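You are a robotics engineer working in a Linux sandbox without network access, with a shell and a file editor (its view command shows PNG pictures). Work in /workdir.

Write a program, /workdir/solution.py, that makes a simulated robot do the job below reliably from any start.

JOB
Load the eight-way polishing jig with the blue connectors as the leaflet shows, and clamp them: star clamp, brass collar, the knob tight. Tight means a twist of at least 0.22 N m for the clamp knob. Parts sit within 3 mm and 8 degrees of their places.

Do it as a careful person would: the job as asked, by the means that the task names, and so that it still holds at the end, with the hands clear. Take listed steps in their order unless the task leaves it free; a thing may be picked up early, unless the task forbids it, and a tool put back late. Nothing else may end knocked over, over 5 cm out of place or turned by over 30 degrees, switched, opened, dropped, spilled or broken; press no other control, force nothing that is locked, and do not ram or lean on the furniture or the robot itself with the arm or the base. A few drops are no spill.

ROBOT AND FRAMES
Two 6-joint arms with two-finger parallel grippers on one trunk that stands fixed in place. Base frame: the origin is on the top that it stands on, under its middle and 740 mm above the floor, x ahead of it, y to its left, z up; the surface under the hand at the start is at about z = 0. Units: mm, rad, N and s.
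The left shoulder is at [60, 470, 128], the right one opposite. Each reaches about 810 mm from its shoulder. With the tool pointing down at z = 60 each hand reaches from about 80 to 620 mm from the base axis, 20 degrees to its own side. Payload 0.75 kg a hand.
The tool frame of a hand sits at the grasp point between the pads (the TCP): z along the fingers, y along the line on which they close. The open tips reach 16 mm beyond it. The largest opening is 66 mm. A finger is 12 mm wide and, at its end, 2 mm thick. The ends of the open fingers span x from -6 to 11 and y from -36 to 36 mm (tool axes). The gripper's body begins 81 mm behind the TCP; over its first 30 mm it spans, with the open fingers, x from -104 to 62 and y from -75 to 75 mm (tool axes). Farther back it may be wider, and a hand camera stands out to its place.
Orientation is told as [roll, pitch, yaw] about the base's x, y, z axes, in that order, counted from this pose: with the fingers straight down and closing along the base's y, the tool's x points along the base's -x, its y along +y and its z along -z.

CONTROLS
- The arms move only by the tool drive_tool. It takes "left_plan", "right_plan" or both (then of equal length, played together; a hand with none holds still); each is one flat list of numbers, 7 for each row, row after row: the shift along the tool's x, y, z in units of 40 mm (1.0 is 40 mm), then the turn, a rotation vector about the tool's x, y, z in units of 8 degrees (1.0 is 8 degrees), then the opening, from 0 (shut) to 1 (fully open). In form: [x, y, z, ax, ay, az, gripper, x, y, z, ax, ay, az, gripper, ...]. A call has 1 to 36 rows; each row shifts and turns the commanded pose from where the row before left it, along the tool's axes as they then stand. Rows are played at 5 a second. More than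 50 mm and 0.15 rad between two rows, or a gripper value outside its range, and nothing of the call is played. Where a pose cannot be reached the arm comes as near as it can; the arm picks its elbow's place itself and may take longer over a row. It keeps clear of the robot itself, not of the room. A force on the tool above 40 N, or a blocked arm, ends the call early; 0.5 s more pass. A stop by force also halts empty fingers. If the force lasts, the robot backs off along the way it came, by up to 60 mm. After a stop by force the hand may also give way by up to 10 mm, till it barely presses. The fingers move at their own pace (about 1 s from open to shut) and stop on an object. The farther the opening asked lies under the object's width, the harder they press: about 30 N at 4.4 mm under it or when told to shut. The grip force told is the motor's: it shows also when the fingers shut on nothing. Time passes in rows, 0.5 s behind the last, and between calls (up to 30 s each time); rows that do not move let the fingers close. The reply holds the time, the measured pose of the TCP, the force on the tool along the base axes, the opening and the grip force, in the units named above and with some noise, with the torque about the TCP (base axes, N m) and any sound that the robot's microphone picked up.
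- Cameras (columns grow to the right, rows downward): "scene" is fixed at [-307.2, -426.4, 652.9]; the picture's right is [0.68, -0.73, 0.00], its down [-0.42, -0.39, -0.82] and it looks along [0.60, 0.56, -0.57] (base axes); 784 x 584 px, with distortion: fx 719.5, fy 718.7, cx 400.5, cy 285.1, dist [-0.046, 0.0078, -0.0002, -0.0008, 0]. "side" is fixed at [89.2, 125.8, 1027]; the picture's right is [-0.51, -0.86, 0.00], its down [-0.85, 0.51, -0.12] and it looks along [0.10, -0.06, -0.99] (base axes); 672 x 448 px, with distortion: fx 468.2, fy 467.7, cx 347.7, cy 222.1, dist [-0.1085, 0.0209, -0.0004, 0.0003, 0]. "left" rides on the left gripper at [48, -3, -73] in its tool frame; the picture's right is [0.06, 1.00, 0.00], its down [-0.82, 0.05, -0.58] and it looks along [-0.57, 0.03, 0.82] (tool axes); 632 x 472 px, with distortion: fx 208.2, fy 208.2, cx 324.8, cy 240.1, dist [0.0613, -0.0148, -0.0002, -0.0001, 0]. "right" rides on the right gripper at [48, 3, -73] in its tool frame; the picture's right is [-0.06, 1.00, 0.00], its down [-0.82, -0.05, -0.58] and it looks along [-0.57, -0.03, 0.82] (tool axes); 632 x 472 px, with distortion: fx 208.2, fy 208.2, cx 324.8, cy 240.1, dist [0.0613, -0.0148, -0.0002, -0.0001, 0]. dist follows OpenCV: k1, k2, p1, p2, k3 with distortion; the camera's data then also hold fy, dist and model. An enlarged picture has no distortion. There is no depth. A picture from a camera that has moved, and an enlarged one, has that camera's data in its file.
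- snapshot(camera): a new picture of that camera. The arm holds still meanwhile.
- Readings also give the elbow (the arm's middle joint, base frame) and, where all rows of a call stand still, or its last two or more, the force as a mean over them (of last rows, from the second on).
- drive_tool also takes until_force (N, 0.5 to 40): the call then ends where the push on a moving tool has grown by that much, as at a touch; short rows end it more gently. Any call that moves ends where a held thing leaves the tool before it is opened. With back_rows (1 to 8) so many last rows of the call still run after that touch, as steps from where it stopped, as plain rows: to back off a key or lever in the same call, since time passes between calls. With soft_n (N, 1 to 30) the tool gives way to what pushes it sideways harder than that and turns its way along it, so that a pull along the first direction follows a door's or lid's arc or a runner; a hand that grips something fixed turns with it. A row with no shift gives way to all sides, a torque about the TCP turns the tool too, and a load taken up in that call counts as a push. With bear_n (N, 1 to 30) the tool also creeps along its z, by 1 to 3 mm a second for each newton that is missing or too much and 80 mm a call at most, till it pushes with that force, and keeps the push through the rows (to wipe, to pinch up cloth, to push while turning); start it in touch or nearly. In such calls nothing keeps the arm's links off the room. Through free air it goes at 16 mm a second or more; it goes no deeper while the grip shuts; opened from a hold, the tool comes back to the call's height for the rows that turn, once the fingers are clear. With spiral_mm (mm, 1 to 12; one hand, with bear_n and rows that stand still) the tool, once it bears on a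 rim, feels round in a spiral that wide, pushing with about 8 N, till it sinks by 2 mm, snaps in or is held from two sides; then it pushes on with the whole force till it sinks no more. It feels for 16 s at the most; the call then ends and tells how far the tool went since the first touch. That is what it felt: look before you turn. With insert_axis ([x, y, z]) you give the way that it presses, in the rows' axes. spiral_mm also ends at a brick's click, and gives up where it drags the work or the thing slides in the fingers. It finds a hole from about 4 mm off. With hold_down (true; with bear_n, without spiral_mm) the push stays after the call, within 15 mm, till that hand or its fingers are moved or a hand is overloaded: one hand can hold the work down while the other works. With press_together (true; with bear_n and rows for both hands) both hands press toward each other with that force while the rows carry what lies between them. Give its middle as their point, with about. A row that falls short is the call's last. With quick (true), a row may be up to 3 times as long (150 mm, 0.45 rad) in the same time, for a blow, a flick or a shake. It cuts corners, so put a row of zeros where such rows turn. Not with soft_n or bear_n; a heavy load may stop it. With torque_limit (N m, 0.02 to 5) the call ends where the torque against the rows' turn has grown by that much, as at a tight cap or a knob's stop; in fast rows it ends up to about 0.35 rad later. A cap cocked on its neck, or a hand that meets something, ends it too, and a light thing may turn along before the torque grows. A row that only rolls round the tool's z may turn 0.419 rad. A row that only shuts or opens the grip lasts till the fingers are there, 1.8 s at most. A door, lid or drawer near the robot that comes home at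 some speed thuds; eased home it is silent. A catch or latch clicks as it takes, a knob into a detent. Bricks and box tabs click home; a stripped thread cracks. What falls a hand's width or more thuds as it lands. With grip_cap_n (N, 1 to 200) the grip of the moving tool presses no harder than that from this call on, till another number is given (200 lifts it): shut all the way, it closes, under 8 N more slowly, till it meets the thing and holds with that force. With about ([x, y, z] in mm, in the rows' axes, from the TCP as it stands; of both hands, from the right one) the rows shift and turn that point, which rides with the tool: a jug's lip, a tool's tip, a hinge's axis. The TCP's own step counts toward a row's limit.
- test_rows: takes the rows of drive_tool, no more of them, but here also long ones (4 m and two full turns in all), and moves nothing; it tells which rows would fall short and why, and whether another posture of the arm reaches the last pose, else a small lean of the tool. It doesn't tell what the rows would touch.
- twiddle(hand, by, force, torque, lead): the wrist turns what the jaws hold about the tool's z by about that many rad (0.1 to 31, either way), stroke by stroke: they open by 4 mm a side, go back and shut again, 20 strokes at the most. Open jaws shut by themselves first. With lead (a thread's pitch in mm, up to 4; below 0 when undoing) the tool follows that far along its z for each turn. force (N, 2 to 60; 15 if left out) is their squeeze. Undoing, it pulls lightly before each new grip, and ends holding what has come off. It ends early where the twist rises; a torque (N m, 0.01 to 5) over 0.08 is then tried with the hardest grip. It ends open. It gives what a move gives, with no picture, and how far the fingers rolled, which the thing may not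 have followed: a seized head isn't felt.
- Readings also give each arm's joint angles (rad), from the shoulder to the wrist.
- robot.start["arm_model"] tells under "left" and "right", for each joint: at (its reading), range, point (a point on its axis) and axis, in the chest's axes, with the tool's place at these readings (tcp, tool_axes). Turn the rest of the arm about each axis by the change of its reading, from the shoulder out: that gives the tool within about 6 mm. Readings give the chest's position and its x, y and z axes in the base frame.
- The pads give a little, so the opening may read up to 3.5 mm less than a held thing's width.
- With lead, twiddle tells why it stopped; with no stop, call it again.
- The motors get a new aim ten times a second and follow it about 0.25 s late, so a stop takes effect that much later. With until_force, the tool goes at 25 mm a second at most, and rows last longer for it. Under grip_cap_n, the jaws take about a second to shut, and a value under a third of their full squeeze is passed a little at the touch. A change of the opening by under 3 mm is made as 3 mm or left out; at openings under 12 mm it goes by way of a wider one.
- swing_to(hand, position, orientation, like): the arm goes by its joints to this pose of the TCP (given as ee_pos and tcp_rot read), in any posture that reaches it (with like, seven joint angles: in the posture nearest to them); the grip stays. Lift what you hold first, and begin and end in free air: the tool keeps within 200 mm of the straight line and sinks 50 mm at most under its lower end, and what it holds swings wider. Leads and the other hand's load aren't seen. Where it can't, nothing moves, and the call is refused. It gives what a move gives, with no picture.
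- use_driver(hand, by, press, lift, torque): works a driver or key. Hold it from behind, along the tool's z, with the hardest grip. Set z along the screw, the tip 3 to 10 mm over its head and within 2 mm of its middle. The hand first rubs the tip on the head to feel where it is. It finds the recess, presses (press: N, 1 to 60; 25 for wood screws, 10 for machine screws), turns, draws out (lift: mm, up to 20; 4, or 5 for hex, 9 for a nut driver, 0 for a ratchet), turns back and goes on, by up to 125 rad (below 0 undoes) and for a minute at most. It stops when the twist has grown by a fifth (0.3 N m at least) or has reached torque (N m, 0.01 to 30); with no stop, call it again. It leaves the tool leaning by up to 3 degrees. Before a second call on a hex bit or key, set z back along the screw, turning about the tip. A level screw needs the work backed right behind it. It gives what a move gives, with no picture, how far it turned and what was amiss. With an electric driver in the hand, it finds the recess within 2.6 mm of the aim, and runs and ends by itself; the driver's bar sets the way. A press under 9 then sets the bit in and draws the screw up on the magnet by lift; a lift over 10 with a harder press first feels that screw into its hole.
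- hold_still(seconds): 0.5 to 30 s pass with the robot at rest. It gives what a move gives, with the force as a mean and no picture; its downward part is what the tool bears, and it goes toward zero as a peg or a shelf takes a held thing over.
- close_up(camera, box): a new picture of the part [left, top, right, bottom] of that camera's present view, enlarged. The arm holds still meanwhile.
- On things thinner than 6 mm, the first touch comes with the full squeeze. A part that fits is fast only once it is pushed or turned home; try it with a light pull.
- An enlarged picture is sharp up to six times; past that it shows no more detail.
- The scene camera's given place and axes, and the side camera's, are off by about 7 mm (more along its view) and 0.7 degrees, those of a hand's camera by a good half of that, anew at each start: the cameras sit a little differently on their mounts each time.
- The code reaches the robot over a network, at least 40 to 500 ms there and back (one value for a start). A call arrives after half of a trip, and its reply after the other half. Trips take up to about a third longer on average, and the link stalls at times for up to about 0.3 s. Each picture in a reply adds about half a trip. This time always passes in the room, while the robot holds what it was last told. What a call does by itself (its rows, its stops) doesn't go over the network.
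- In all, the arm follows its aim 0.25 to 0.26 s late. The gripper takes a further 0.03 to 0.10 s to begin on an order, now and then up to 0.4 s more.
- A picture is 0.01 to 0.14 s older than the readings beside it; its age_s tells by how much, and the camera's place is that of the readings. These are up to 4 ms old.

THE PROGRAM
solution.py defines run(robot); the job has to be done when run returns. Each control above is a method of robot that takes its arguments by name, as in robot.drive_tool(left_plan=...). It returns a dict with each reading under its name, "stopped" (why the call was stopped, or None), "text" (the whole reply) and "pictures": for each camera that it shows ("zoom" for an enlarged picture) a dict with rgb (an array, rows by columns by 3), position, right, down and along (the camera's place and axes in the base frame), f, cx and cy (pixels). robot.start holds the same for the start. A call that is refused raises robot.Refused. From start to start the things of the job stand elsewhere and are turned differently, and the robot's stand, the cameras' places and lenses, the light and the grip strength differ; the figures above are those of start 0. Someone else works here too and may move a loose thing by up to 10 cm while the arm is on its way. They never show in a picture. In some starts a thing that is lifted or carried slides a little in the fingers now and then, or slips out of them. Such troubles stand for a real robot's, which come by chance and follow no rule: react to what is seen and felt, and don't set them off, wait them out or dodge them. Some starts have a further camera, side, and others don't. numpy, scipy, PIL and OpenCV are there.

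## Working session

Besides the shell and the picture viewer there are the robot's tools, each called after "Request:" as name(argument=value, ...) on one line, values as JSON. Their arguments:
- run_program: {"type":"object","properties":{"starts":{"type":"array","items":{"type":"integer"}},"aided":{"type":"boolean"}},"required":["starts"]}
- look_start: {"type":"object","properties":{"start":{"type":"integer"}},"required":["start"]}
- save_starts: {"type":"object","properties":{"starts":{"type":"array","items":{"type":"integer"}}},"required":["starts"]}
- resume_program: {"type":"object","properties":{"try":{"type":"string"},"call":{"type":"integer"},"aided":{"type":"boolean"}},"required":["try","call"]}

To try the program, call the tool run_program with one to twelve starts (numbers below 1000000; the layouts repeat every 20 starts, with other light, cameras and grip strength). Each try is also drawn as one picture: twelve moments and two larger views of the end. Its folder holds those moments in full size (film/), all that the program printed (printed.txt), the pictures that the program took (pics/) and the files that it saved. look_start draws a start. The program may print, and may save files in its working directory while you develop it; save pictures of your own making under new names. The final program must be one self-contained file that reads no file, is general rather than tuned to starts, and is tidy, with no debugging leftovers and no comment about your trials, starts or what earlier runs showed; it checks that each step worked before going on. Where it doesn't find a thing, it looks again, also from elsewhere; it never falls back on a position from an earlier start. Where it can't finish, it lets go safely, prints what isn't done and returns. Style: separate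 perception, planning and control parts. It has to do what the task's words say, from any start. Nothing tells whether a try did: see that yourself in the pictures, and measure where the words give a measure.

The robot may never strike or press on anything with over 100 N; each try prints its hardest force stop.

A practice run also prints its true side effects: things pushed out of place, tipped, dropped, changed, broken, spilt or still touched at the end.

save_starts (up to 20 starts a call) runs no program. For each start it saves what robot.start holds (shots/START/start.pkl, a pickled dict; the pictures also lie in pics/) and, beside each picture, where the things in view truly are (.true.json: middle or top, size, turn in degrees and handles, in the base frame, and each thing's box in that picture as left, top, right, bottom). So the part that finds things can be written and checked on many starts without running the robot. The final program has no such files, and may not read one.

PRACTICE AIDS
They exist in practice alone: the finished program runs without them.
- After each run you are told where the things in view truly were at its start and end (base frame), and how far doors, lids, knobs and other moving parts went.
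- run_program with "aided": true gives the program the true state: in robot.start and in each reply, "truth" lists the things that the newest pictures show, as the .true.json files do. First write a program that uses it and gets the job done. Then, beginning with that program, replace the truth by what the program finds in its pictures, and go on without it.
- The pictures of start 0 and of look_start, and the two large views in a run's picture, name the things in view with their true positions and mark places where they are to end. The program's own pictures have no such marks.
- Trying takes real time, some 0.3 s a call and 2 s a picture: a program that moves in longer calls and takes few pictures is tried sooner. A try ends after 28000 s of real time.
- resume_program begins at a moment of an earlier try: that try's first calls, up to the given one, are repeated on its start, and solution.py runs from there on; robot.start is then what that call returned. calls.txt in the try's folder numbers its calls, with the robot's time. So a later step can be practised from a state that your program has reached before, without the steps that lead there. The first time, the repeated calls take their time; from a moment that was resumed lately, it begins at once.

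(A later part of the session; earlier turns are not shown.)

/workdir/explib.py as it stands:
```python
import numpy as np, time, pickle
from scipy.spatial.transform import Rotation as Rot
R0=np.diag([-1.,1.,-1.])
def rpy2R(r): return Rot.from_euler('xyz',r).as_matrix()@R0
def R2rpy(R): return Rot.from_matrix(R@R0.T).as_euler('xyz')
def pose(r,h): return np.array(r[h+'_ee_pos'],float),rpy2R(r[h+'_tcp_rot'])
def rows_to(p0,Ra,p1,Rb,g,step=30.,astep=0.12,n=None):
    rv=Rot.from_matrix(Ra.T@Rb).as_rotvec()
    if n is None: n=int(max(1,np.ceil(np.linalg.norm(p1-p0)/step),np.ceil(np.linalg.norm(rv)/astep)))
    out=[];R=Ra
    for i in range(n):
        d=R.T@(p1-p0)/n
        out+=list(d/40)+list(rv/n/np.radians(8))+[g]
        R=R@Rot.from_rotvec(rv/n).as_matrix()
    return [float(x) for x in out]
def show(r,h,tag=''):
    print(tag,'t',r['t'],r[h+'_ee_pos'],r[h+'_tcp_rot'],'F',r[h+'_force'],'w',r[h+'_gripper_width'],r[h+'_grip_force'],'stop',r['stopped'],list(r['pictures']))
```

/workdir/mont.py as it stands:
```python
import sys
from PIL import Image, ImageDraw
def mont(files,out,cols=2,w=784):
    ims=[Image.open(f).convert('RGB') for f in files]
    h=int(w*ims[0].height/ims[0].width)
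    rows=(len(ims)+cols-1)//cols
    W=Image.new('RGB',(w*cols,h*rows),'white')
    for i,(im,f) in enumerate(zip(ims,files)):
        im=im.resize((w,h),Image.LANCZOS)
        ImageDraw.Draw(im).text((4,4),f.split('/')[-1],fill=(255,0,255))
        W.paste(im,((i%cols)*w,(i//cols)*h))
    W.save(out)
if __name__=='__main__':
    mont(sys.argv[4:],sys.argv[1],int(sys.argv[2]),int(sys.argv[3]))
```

View /workdir/pics/m1.png

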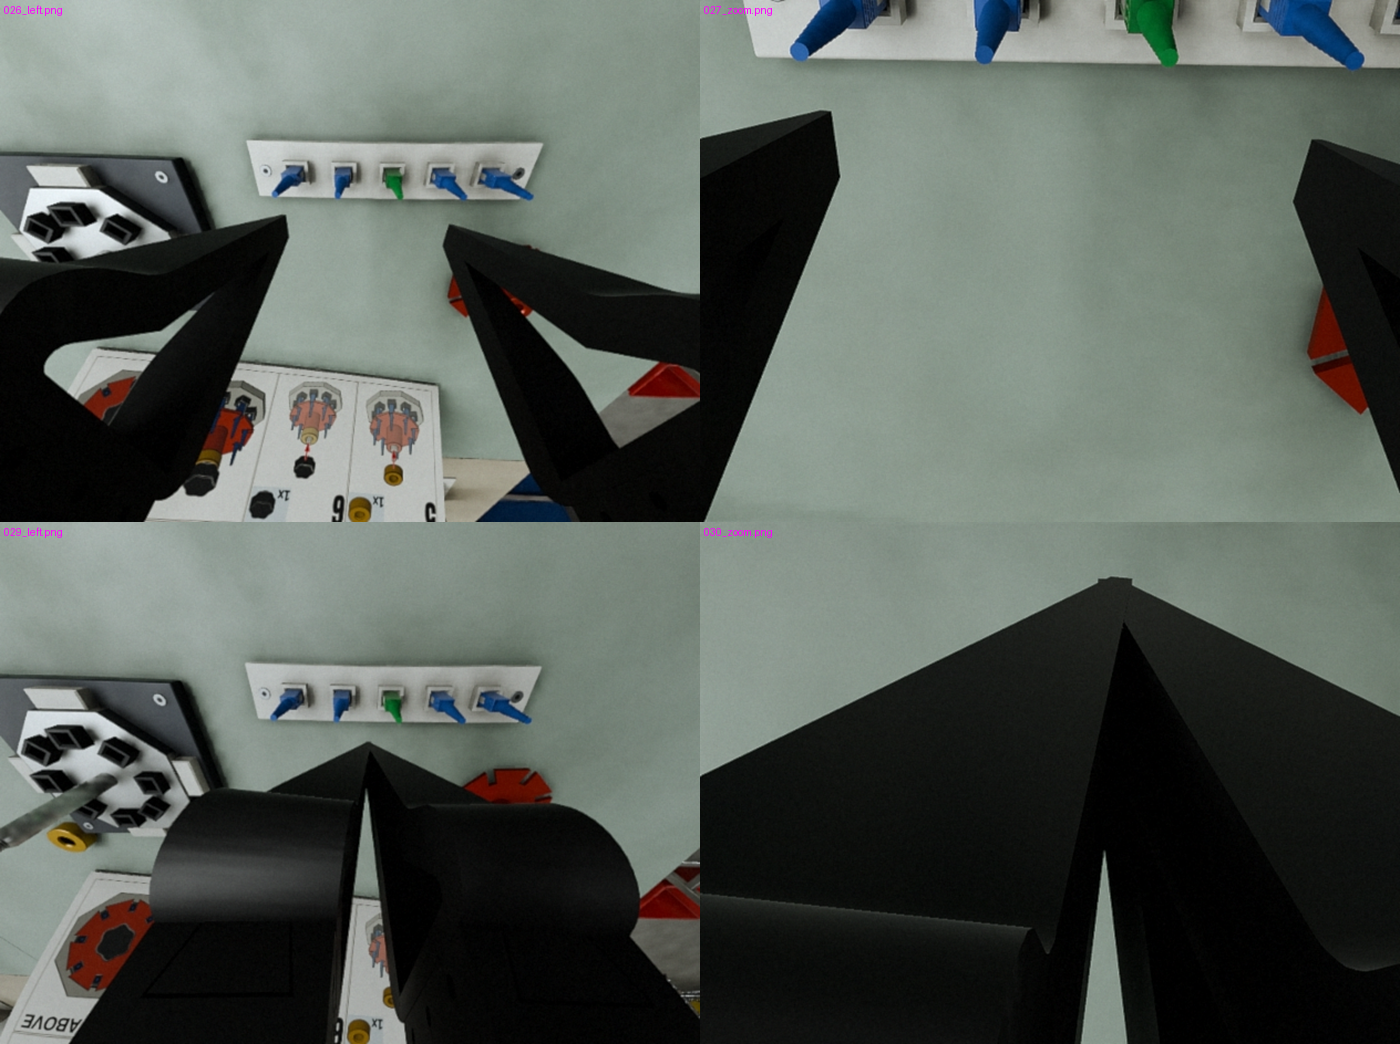

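View /workdir/runs/003_start0/film.png

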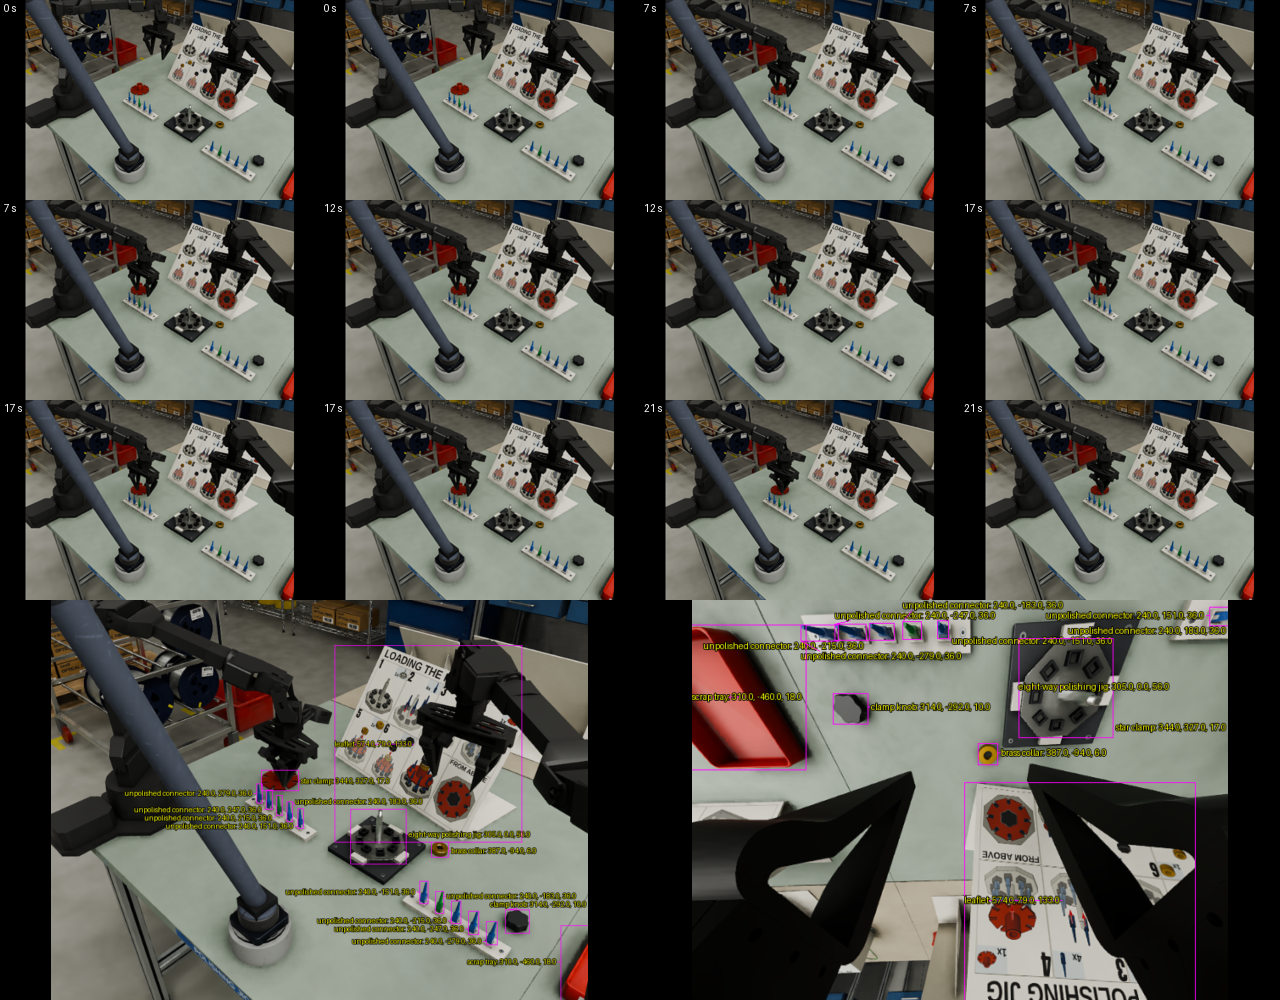

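```bash
cd /workdir; cat explib.py > solution.py; cat >> solution.py <<'EOF'
class H:
    def __init__(s,robot,h):
        s.robot=robot;s.h=h;s.r=robot.start;s.p,s.R=pose(s.r,h);s.g=1
    def go(s,p,rpy,g=None):
        if g is not None: s.g=g
        p=np.array(p,float);R=rpy2R(np.radians(rpy))
        rows=rows_to(s.p,s.R,p,R,s.g)+[0,0,0,0,0,0,s.g]*2
        s.r=s.robot.drive_tool(**{s.h+'_plan':rows}); s.p,s.R=p,R
        show(s.r,s.h,str(p)+str(rpy))
        return s.r
def zoom(robot,cam,pic,X,k):
    d=np.array(X,float)-pic['position']
    u=pic['cx']+pic['f']*(d@pic['right'])/(d@pic['along']);v=pic['cy']+pic['f']*(d@pic['down'])/(d@pic['along'])
    Hh,W=pic['rgb'].shape[:2]
    w,hh=W/k/2,Hh/k/2
    u=np.clip(u,w,W-w);v=np.clip(v,hh,Hh-hh)
    return robot.close_up(camera=cam,box=[float(u-w),float(v-hh),float(u+w),float(v+hh)])
def run(robot):
    L=H(robot,'left');Rr=H(robot,'right')
    sc=robot.start['pictures']['scene']
    zoom(robot,'scene',sc,[305,0,40],4)
    Rr.go([330,-330,230],[0,0,0])
    def look(hd,X,ks):
        pic=robot.snapshot(camera=hd.h)['pictures'][hd.h]
        for k in ks: zoom(robot,hd.h,pic,X,k)
    L.go([300,200,150],[0,0,0])
    L.go([330,20,135],[0,0,0]); look(L,[305,0,20],[2.2])
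    L.go([300,0,125],[0,0,0]); look(L,[305,0,20],[2.2])
    L.go([245,0,125],[0,0,0]); 
    L.go([245,0,60],[0,0,0]); look(L,[269,0,30],[2.2,6])
    L.go([245,0,150],[0,0,0]); 
    L.go([205,183,150],[0,0,0]); 
    L.go([205,183,40],[0,0,0]); look(L,[240,183,35],[2,5])
    L.go([205,183,100],[0,0,0]); 
    L.go([240,110,100],[0,0,70]); 
    L.go([240,115,60],[0,-20,80]); look(L,[240,151,35],[4])
    L.go([240,115,130],[0,0,80]); 
    L.go([300,280,130],[0,0,0]); 
    L.go([340,327,75],[0,0,0]); look(L,[344,327,10],[2.5])
    L.go([300,280,130],[0,0,0]); 
    L.go([150,100,150],[0,0,0]); 
    for yaw,g in ((47,1),(47,0),(-43,0)):
        L.go([150,-50+100,150],[0,0,yaw],g); L.go([150,50,150],[0,0,yaw],g)
        zoom(robot,'scene',sc,[150,50,190],4)
    pickle.dump(0,open('x.pkl','wb'))
EOF
```

```text
(no output)
```

Request:
run_program(starts=[0], aided=true)

```text
start 0: the program ran to its end; ended at 47 s after 41 calls; force stops 0; side effects: none; picture: runs/004_start0/film.png
truly, at the start (base frame, mm): unpolished connector middle [240.0, 279.0, 36.0], turned -90.0 degrees; unpolished connector middle [240.0, 247.0, 36.0], turned -90.0 degrees; unpolished connector middle [240.0, 183.0, 36.0], turned -90.0 degrees; unpolished connector middle [240.0, 151.0, 36.0], turned -90.0 degrees; unpolished connector middle [240.0, -151.0, 36.0], turned -90.0 degrees; unpolished connector middle [240.0, -215.0, 36.0], turned -90.0 degrees; unpolished connector middle [240.0, -247.0, 36.0], turned -90.0 degrees; unpolished connector middle [240.0, -279.0, 36.0], turned -90.0 degrees; star clamp middle [344.0, 327.0, 17.0], turned 115.0 degrees; brass collar middle [387.0, -94.0, 6.0], turned -49.0 degrees; clamp knob middle [314.0, -292.0, 10.0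], turned 58.0 degrees; unpolished connector middle [240.0, -183.0, 36.0], turned -90.0 degrees; unpolished connector middle [240.0, 215.0, 36.0], turned -90.0 degrees; eight-way polishing jig middle [305.0, 0.0, 56.0], turned -90.0 degrees; leaflet middle [574.0, 79.0, 133.0], turned -100.0 degrees; scrap tray middle [310.0, -460.0, 18.0], turned -90.0 degrees
truly, at the end (base frame, mm): unpolished connector middle [240.0, 279.0, 36.0], turned -90.0 degrees; unpolished connector middle [240.0, 247.0, 36.0], turned -90.0 degrees; unpolished connector middle [240.0, 183.0, 36.0], turned -90.0 degrees; unpolished connector middle [240.0, 151.0, 36.0], turned -90.0 degrees; unpolished connector middle [240.0, -151.0, 36.0], turned -90.0 degrees; unpolished connector middle [240.0, -215.0, 36.0], turned -90.0 degrees; unpolished connector middle [240.0, -247.0, 36.0], turned -90.0 degrees; unpolished connector middle [240.0, -279.0, 36.0], turned -90.0 degrees; star clamp middle [344.0, 327.0, 17.0], turned 115.0 degrees; brass collar middle [387.0, -94.0, 6.0], turned -49.0 degrees; clamp knob middle [314.0, -292.0, 10.0], turned 58.0 degrees; eight-way polishing jig middle [305.0, 0.0, 56.0], turned -90.0 degrees; unpolished connector middle [240.0, 215.0, 36.0], turned -90.0 degrees; scrap tray middle [310.0, -460.0, 18.0], turned -90.0 degrees; unpolished connector middle [240.0, -183.0, 36.0], turned -90.0 degrees; brass thumb nut middle [305.0, -600.0, 53.0], turned -90.0 degrees
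.005, -0.003, -0.002] F [-9.9, 17.0, -4.8] w 66.0 0.0 stop None []
[300.   0. 125.][0, 0, 0] t 8.3 [300.3, -0.1, 128.6] [0.001, -0.007, -0.002] F [-0.7, 0.8, 3.5] w 66.0 0.1 stop None []
[245.   0. 125.][0, 0, 0] t 9.9 [244.8, -1.3, 113.2] [0.028, 0.002, -0.002] F [6.9, -17.7, 0.9] w 66.0 0.1 stop None []
[245.   0.  60.][0, 0, 0] t 11.5 [245.9, -2.6, 64.6] [0.0, -0.009, -0.002] F [1.1, -1.8, 5.1] w 66.0 0.0 stop None []
[245.   0. 150.][0, 0, 0] t 13.4 [245.6, -0.9, 136.4] [0.032, 0.004, 0.002] F [2.6, -6.9, -4.4] w 66.0 0.1 stop None []
[205. 183. 150.][0, 0, 0] t 15.8 [206.0, 181.6, 147.4] [0.013, -0.003, 0.002] F [5.2, -10.3, 1.4] w 66.0 0.0 stop None []
[205. 183.  40.][0, 0, 0] t 17.6 [206.9, 179.5, 43.4] [-0.007, -0.011, -0.002] F [-0.4, -0.7, 5.9] w 66.0 0.0 stop None []
[205. 183. 100.][0, 0, 0] t 19.3 [204.7, 185.0, 93.9] [0.019, 0.0, 0.0] F [0.4, -1.4, -8.1] w 66.0 0.1 stop None []
[240. 110. 100.][0, 0, 70] t 22.4 [240.2, 112.1, 100.7] [-0.005, -0.002, 1.22] F [-5.0, 10.5, -1.8] w 66.0 0.1 stop None []
[240. 115.  60.][0, -20, 80] t 24.2 [242.2, 116.1, 61.9] [-0.003, -0.345, 1.402] F [-3.7, 10.9, -0.4] w 66.0 0.0 stop None []
[240. 115. 130.][0, 0, 80] t 26.0 [241.6, 112.7, 126.0] [0.001, -0.018, 1.396] F [6.9, -12.8, 1.2] w 66.0 0.0 stop None []
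[300. 280. 130.][0, 0, 0] t 29.4 [301.6, 278.0, 127.7] [0.002, 0.002, 0.0] F [7.6, -6.0, -0.6] w 66.0 0.0 stop None []
[340. 327.  75.][0, 0, 0] t 31.0 [339.3, 325.8, 78.8] [-0.005, -0.005, -0.002] F [1.4, -0.5, 5.5] w 66.0 0.2 stop None []
[300. 280. 130.][0, 0, 0] t 32.8 [299.9, 281.3, 124.3] [0.005, 0.01, -0.002] F [2.7, -1.6, -6.7] w 66.0 0.0 stop None []
[150. 100. 150.][0, 0, 0] t 35.4 [151.5, 99.5, 150.0] [0.002, -0.007, -0.004] F [-2.5, 10.7, -3.7] w 66.0 0.1 stop None []
[150.  50. 150.][0, 0, 47] t 37.8 [151.3, 52.3, 149.2] [-0.005, -0.005, 0.817] F [-3.3, 11.8, -3.5] w 66.0 0.0 stop None []
[150.  50. 150.][0, 0, 47] t 38.9 [151.3, 52.1, 149.3] [-0.005, -0.005, 0.815] F [-2.9, 11.9, -3.2] w 66.0 0.0 stop None []
[150.  50. 150.][0, 0, 47] t 41.0 [150.8, 52.1, 149.2] [-0.005, -0.01, 0.817] F [-1.7, 6.9, -0.4] w 0.0 23.1 stop None []
[150.  50. 150.][0, 0, 47] t 42.2 [150.8, 52.0, 149.2] [-0.005, -0.01, 0.817] F [-1.6, 6.7, -0.5] w 0.0 22.8 stop None []
[150.  50. 150.][0, 0, -43] t 46.1 [150.3, 50.4, 149.1] [0.01, -0.003, -0.749] F [-0.8, 3.9, 1.1] w 0.0 22.6 stop None []
[150.  50. 150.][0, 0, -43] t 47.3 [150.3, 50.3, 149.1] [0.01, -0.005, -0.749] F [-0.9, 4.0, 0.1] w 0.0 23.1 stop None []
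```

```bash
cd /workdir; ls runs/004_start0/pics/*.png | xargs -n1 basename | tr '\n' ' '; cd runs/004_start0/pics; Z=($(ls *zoom.png)); cd /workdir; P=runs/004_start0/pics; python3 mont.py pics/m1.png 2 632 $P/${Z[1]} $P/${Z[2]} $P/${Z[3]} $P/${Z[4]} $P/${Z[6]} $P/${Z[7]};  python3 mont.py pics/m2.png 2 632 $P/${Z[8]} $P/${Z[9]} $P/${Z[10]} $P/${Z[11]}
```

```text
000_left.png 000_right.png 000_scene.png 000_side.png 001_zoom.png 006_left.png 007_zoom.png 009_left.png 010_zoom.png 013_left.png 014_zoom.png 015_zoom.png 021_left.png 022_zoom.png 023_zoom.png 028_left.png 029_zoom.png 034_left.png 035_zoom.png 041_zoom.png 045_zoom.png 049_zoom.png 
```

View /workdir/pics/m1.png

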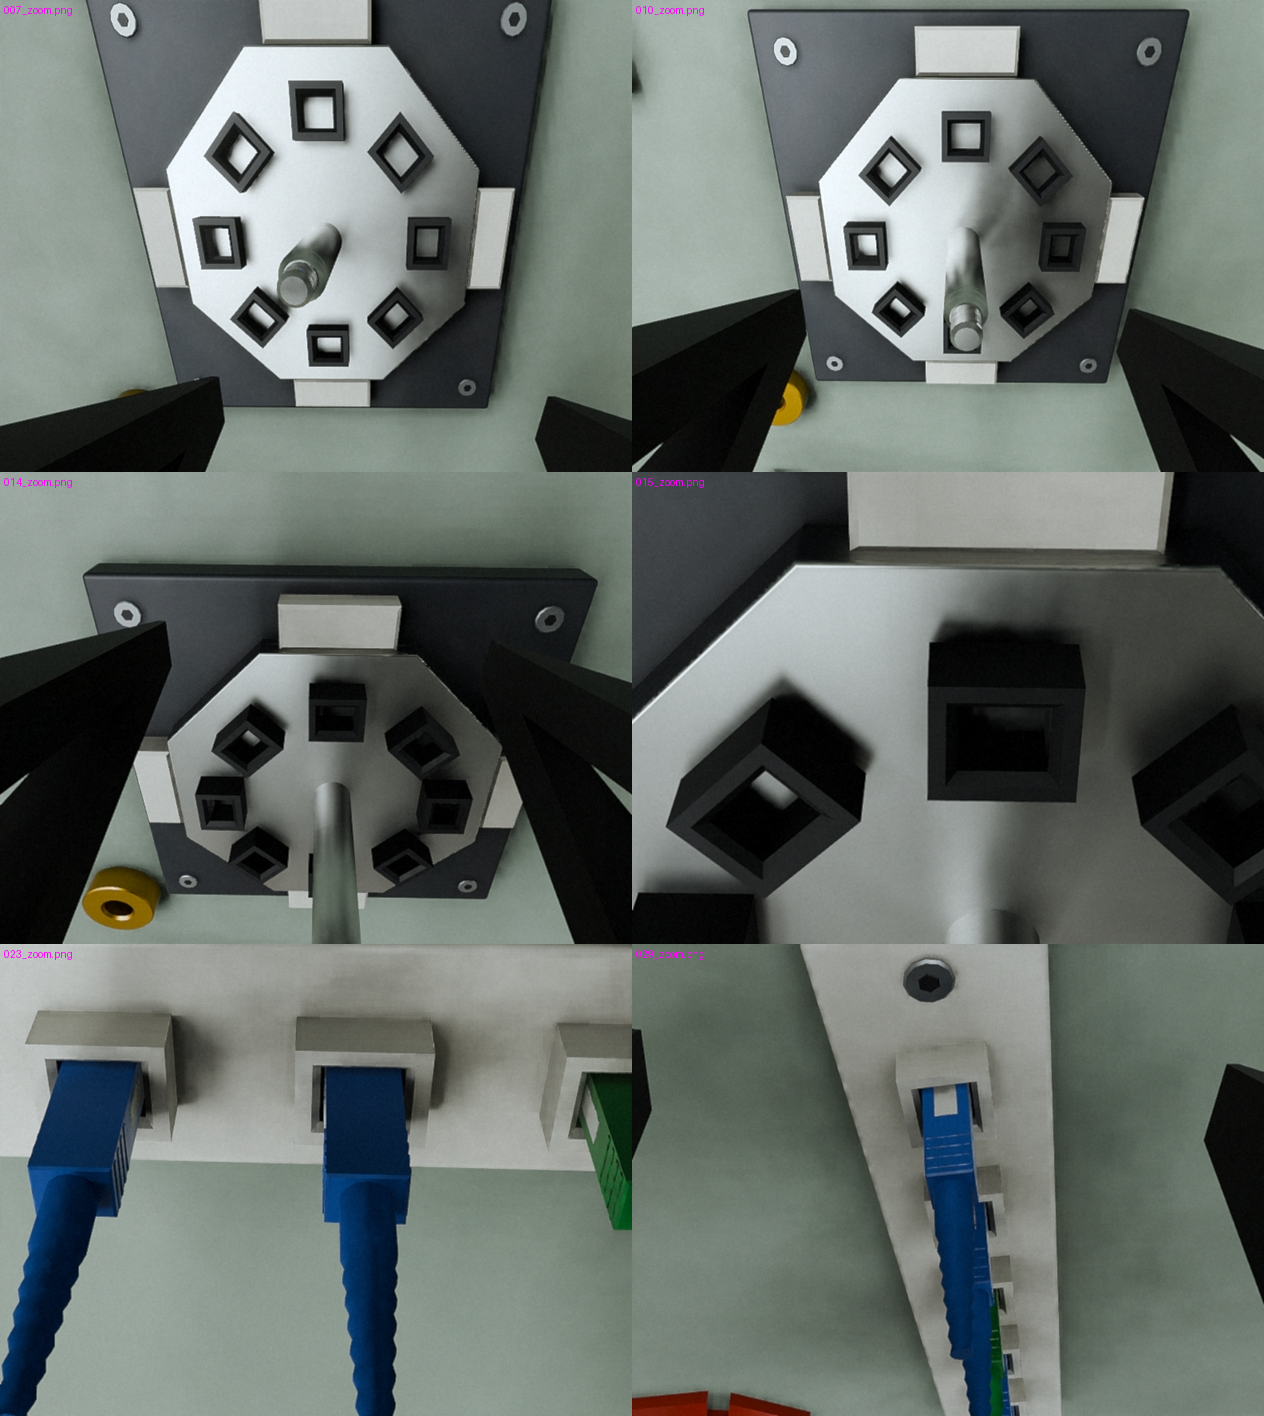

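View /workdir/pics/m2.png

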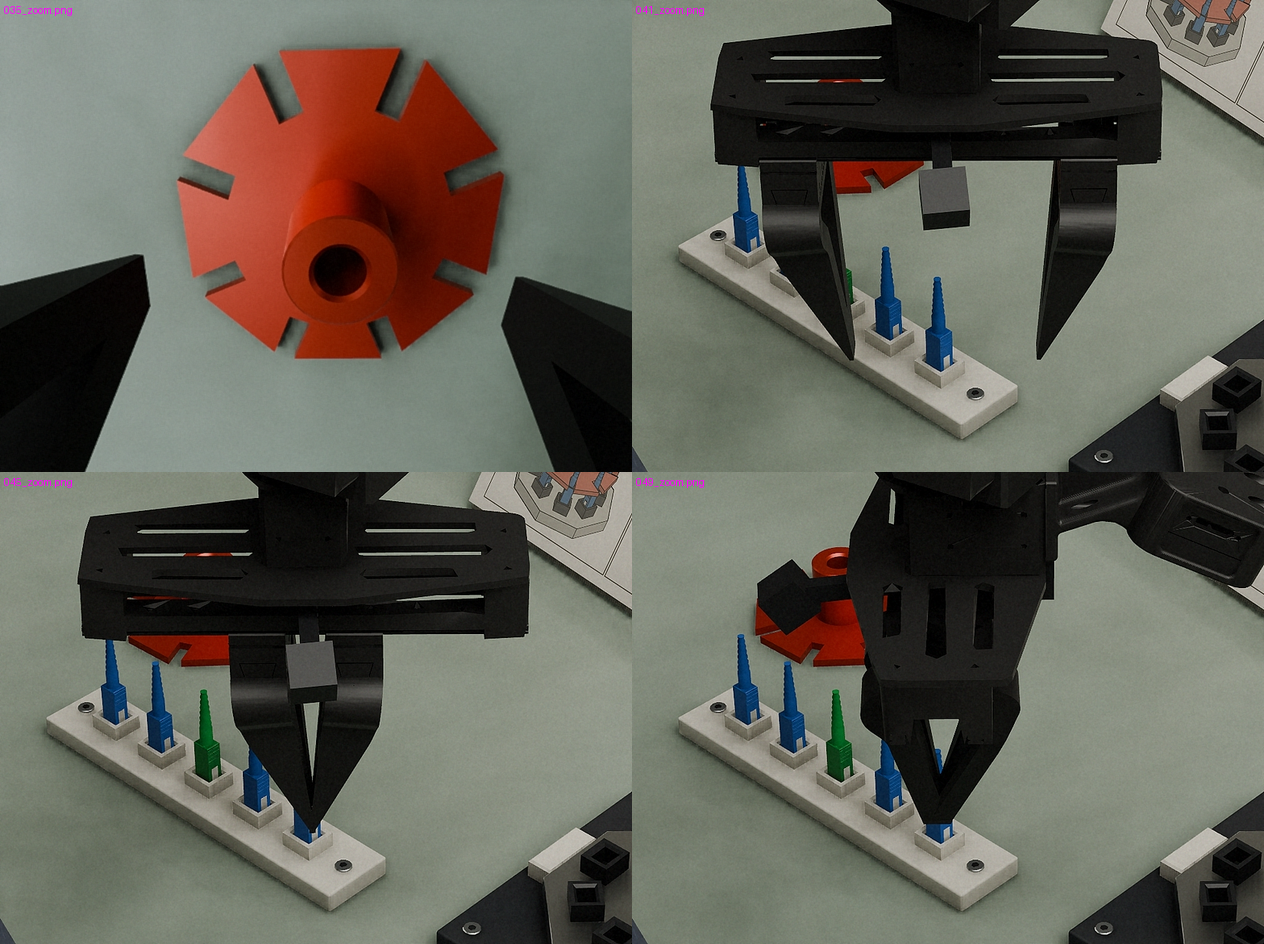

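```bash
cd /workdir; cat > rect.py <<'EOF'
import json,cv2,numpy as np
P='runs/002_start4/pics/'
def cam(n):
    j=json.load(open(P+n+'.json')); return j,cv2.imread(P+n+'.png')
def ray(n,u,v):
    j,_=cam(n); return np.array([(u-j['cx'])/j['f'],(v-j['cy'])/j['f']])
# corners: TL, TR, BR, BL
TL=ray('001_zoom',472,-22);TR=ray('002_zoom',783,487);BR=ray('004_zoom',307,567);BL=ray('001_zoom',113,546)
W,H=1680,1188
Hm=cv2.getPerspectiveTransform(np.float32([[0,0],[W,0],[W,H],[0,H]]),np.float32([TL,TR,BR,BL])*1000)
out=np.zeros((H,W,3),np.uint8)
for n in ('004_zoom','003_zoom','001_zoom','002_zoom'):
    j,im=cam(n); K=np.array([[j['f']/1000,0,j['cx']],[0,j['f']/1000,j['cy']],[0,0,1]])
    w=cv2.warpPerspective(im,K@Hm,(W,H),flags=cv2.WARP_INVERSE_MAP|cv2.INTER_CUBIC)
    m=cv2.warpPerspective(np.ones(im.shape[:2],np.uint8),K@Hm,(W,H),flags=cv2.WARP_INVERSE_MAP|cv2.INTER_NEAREST)>0
    out[m]=w[m]
cv2.imwrite('pics/leaflet.png',out)
EOF
python3 rect.py
```

```text
(no output)
```

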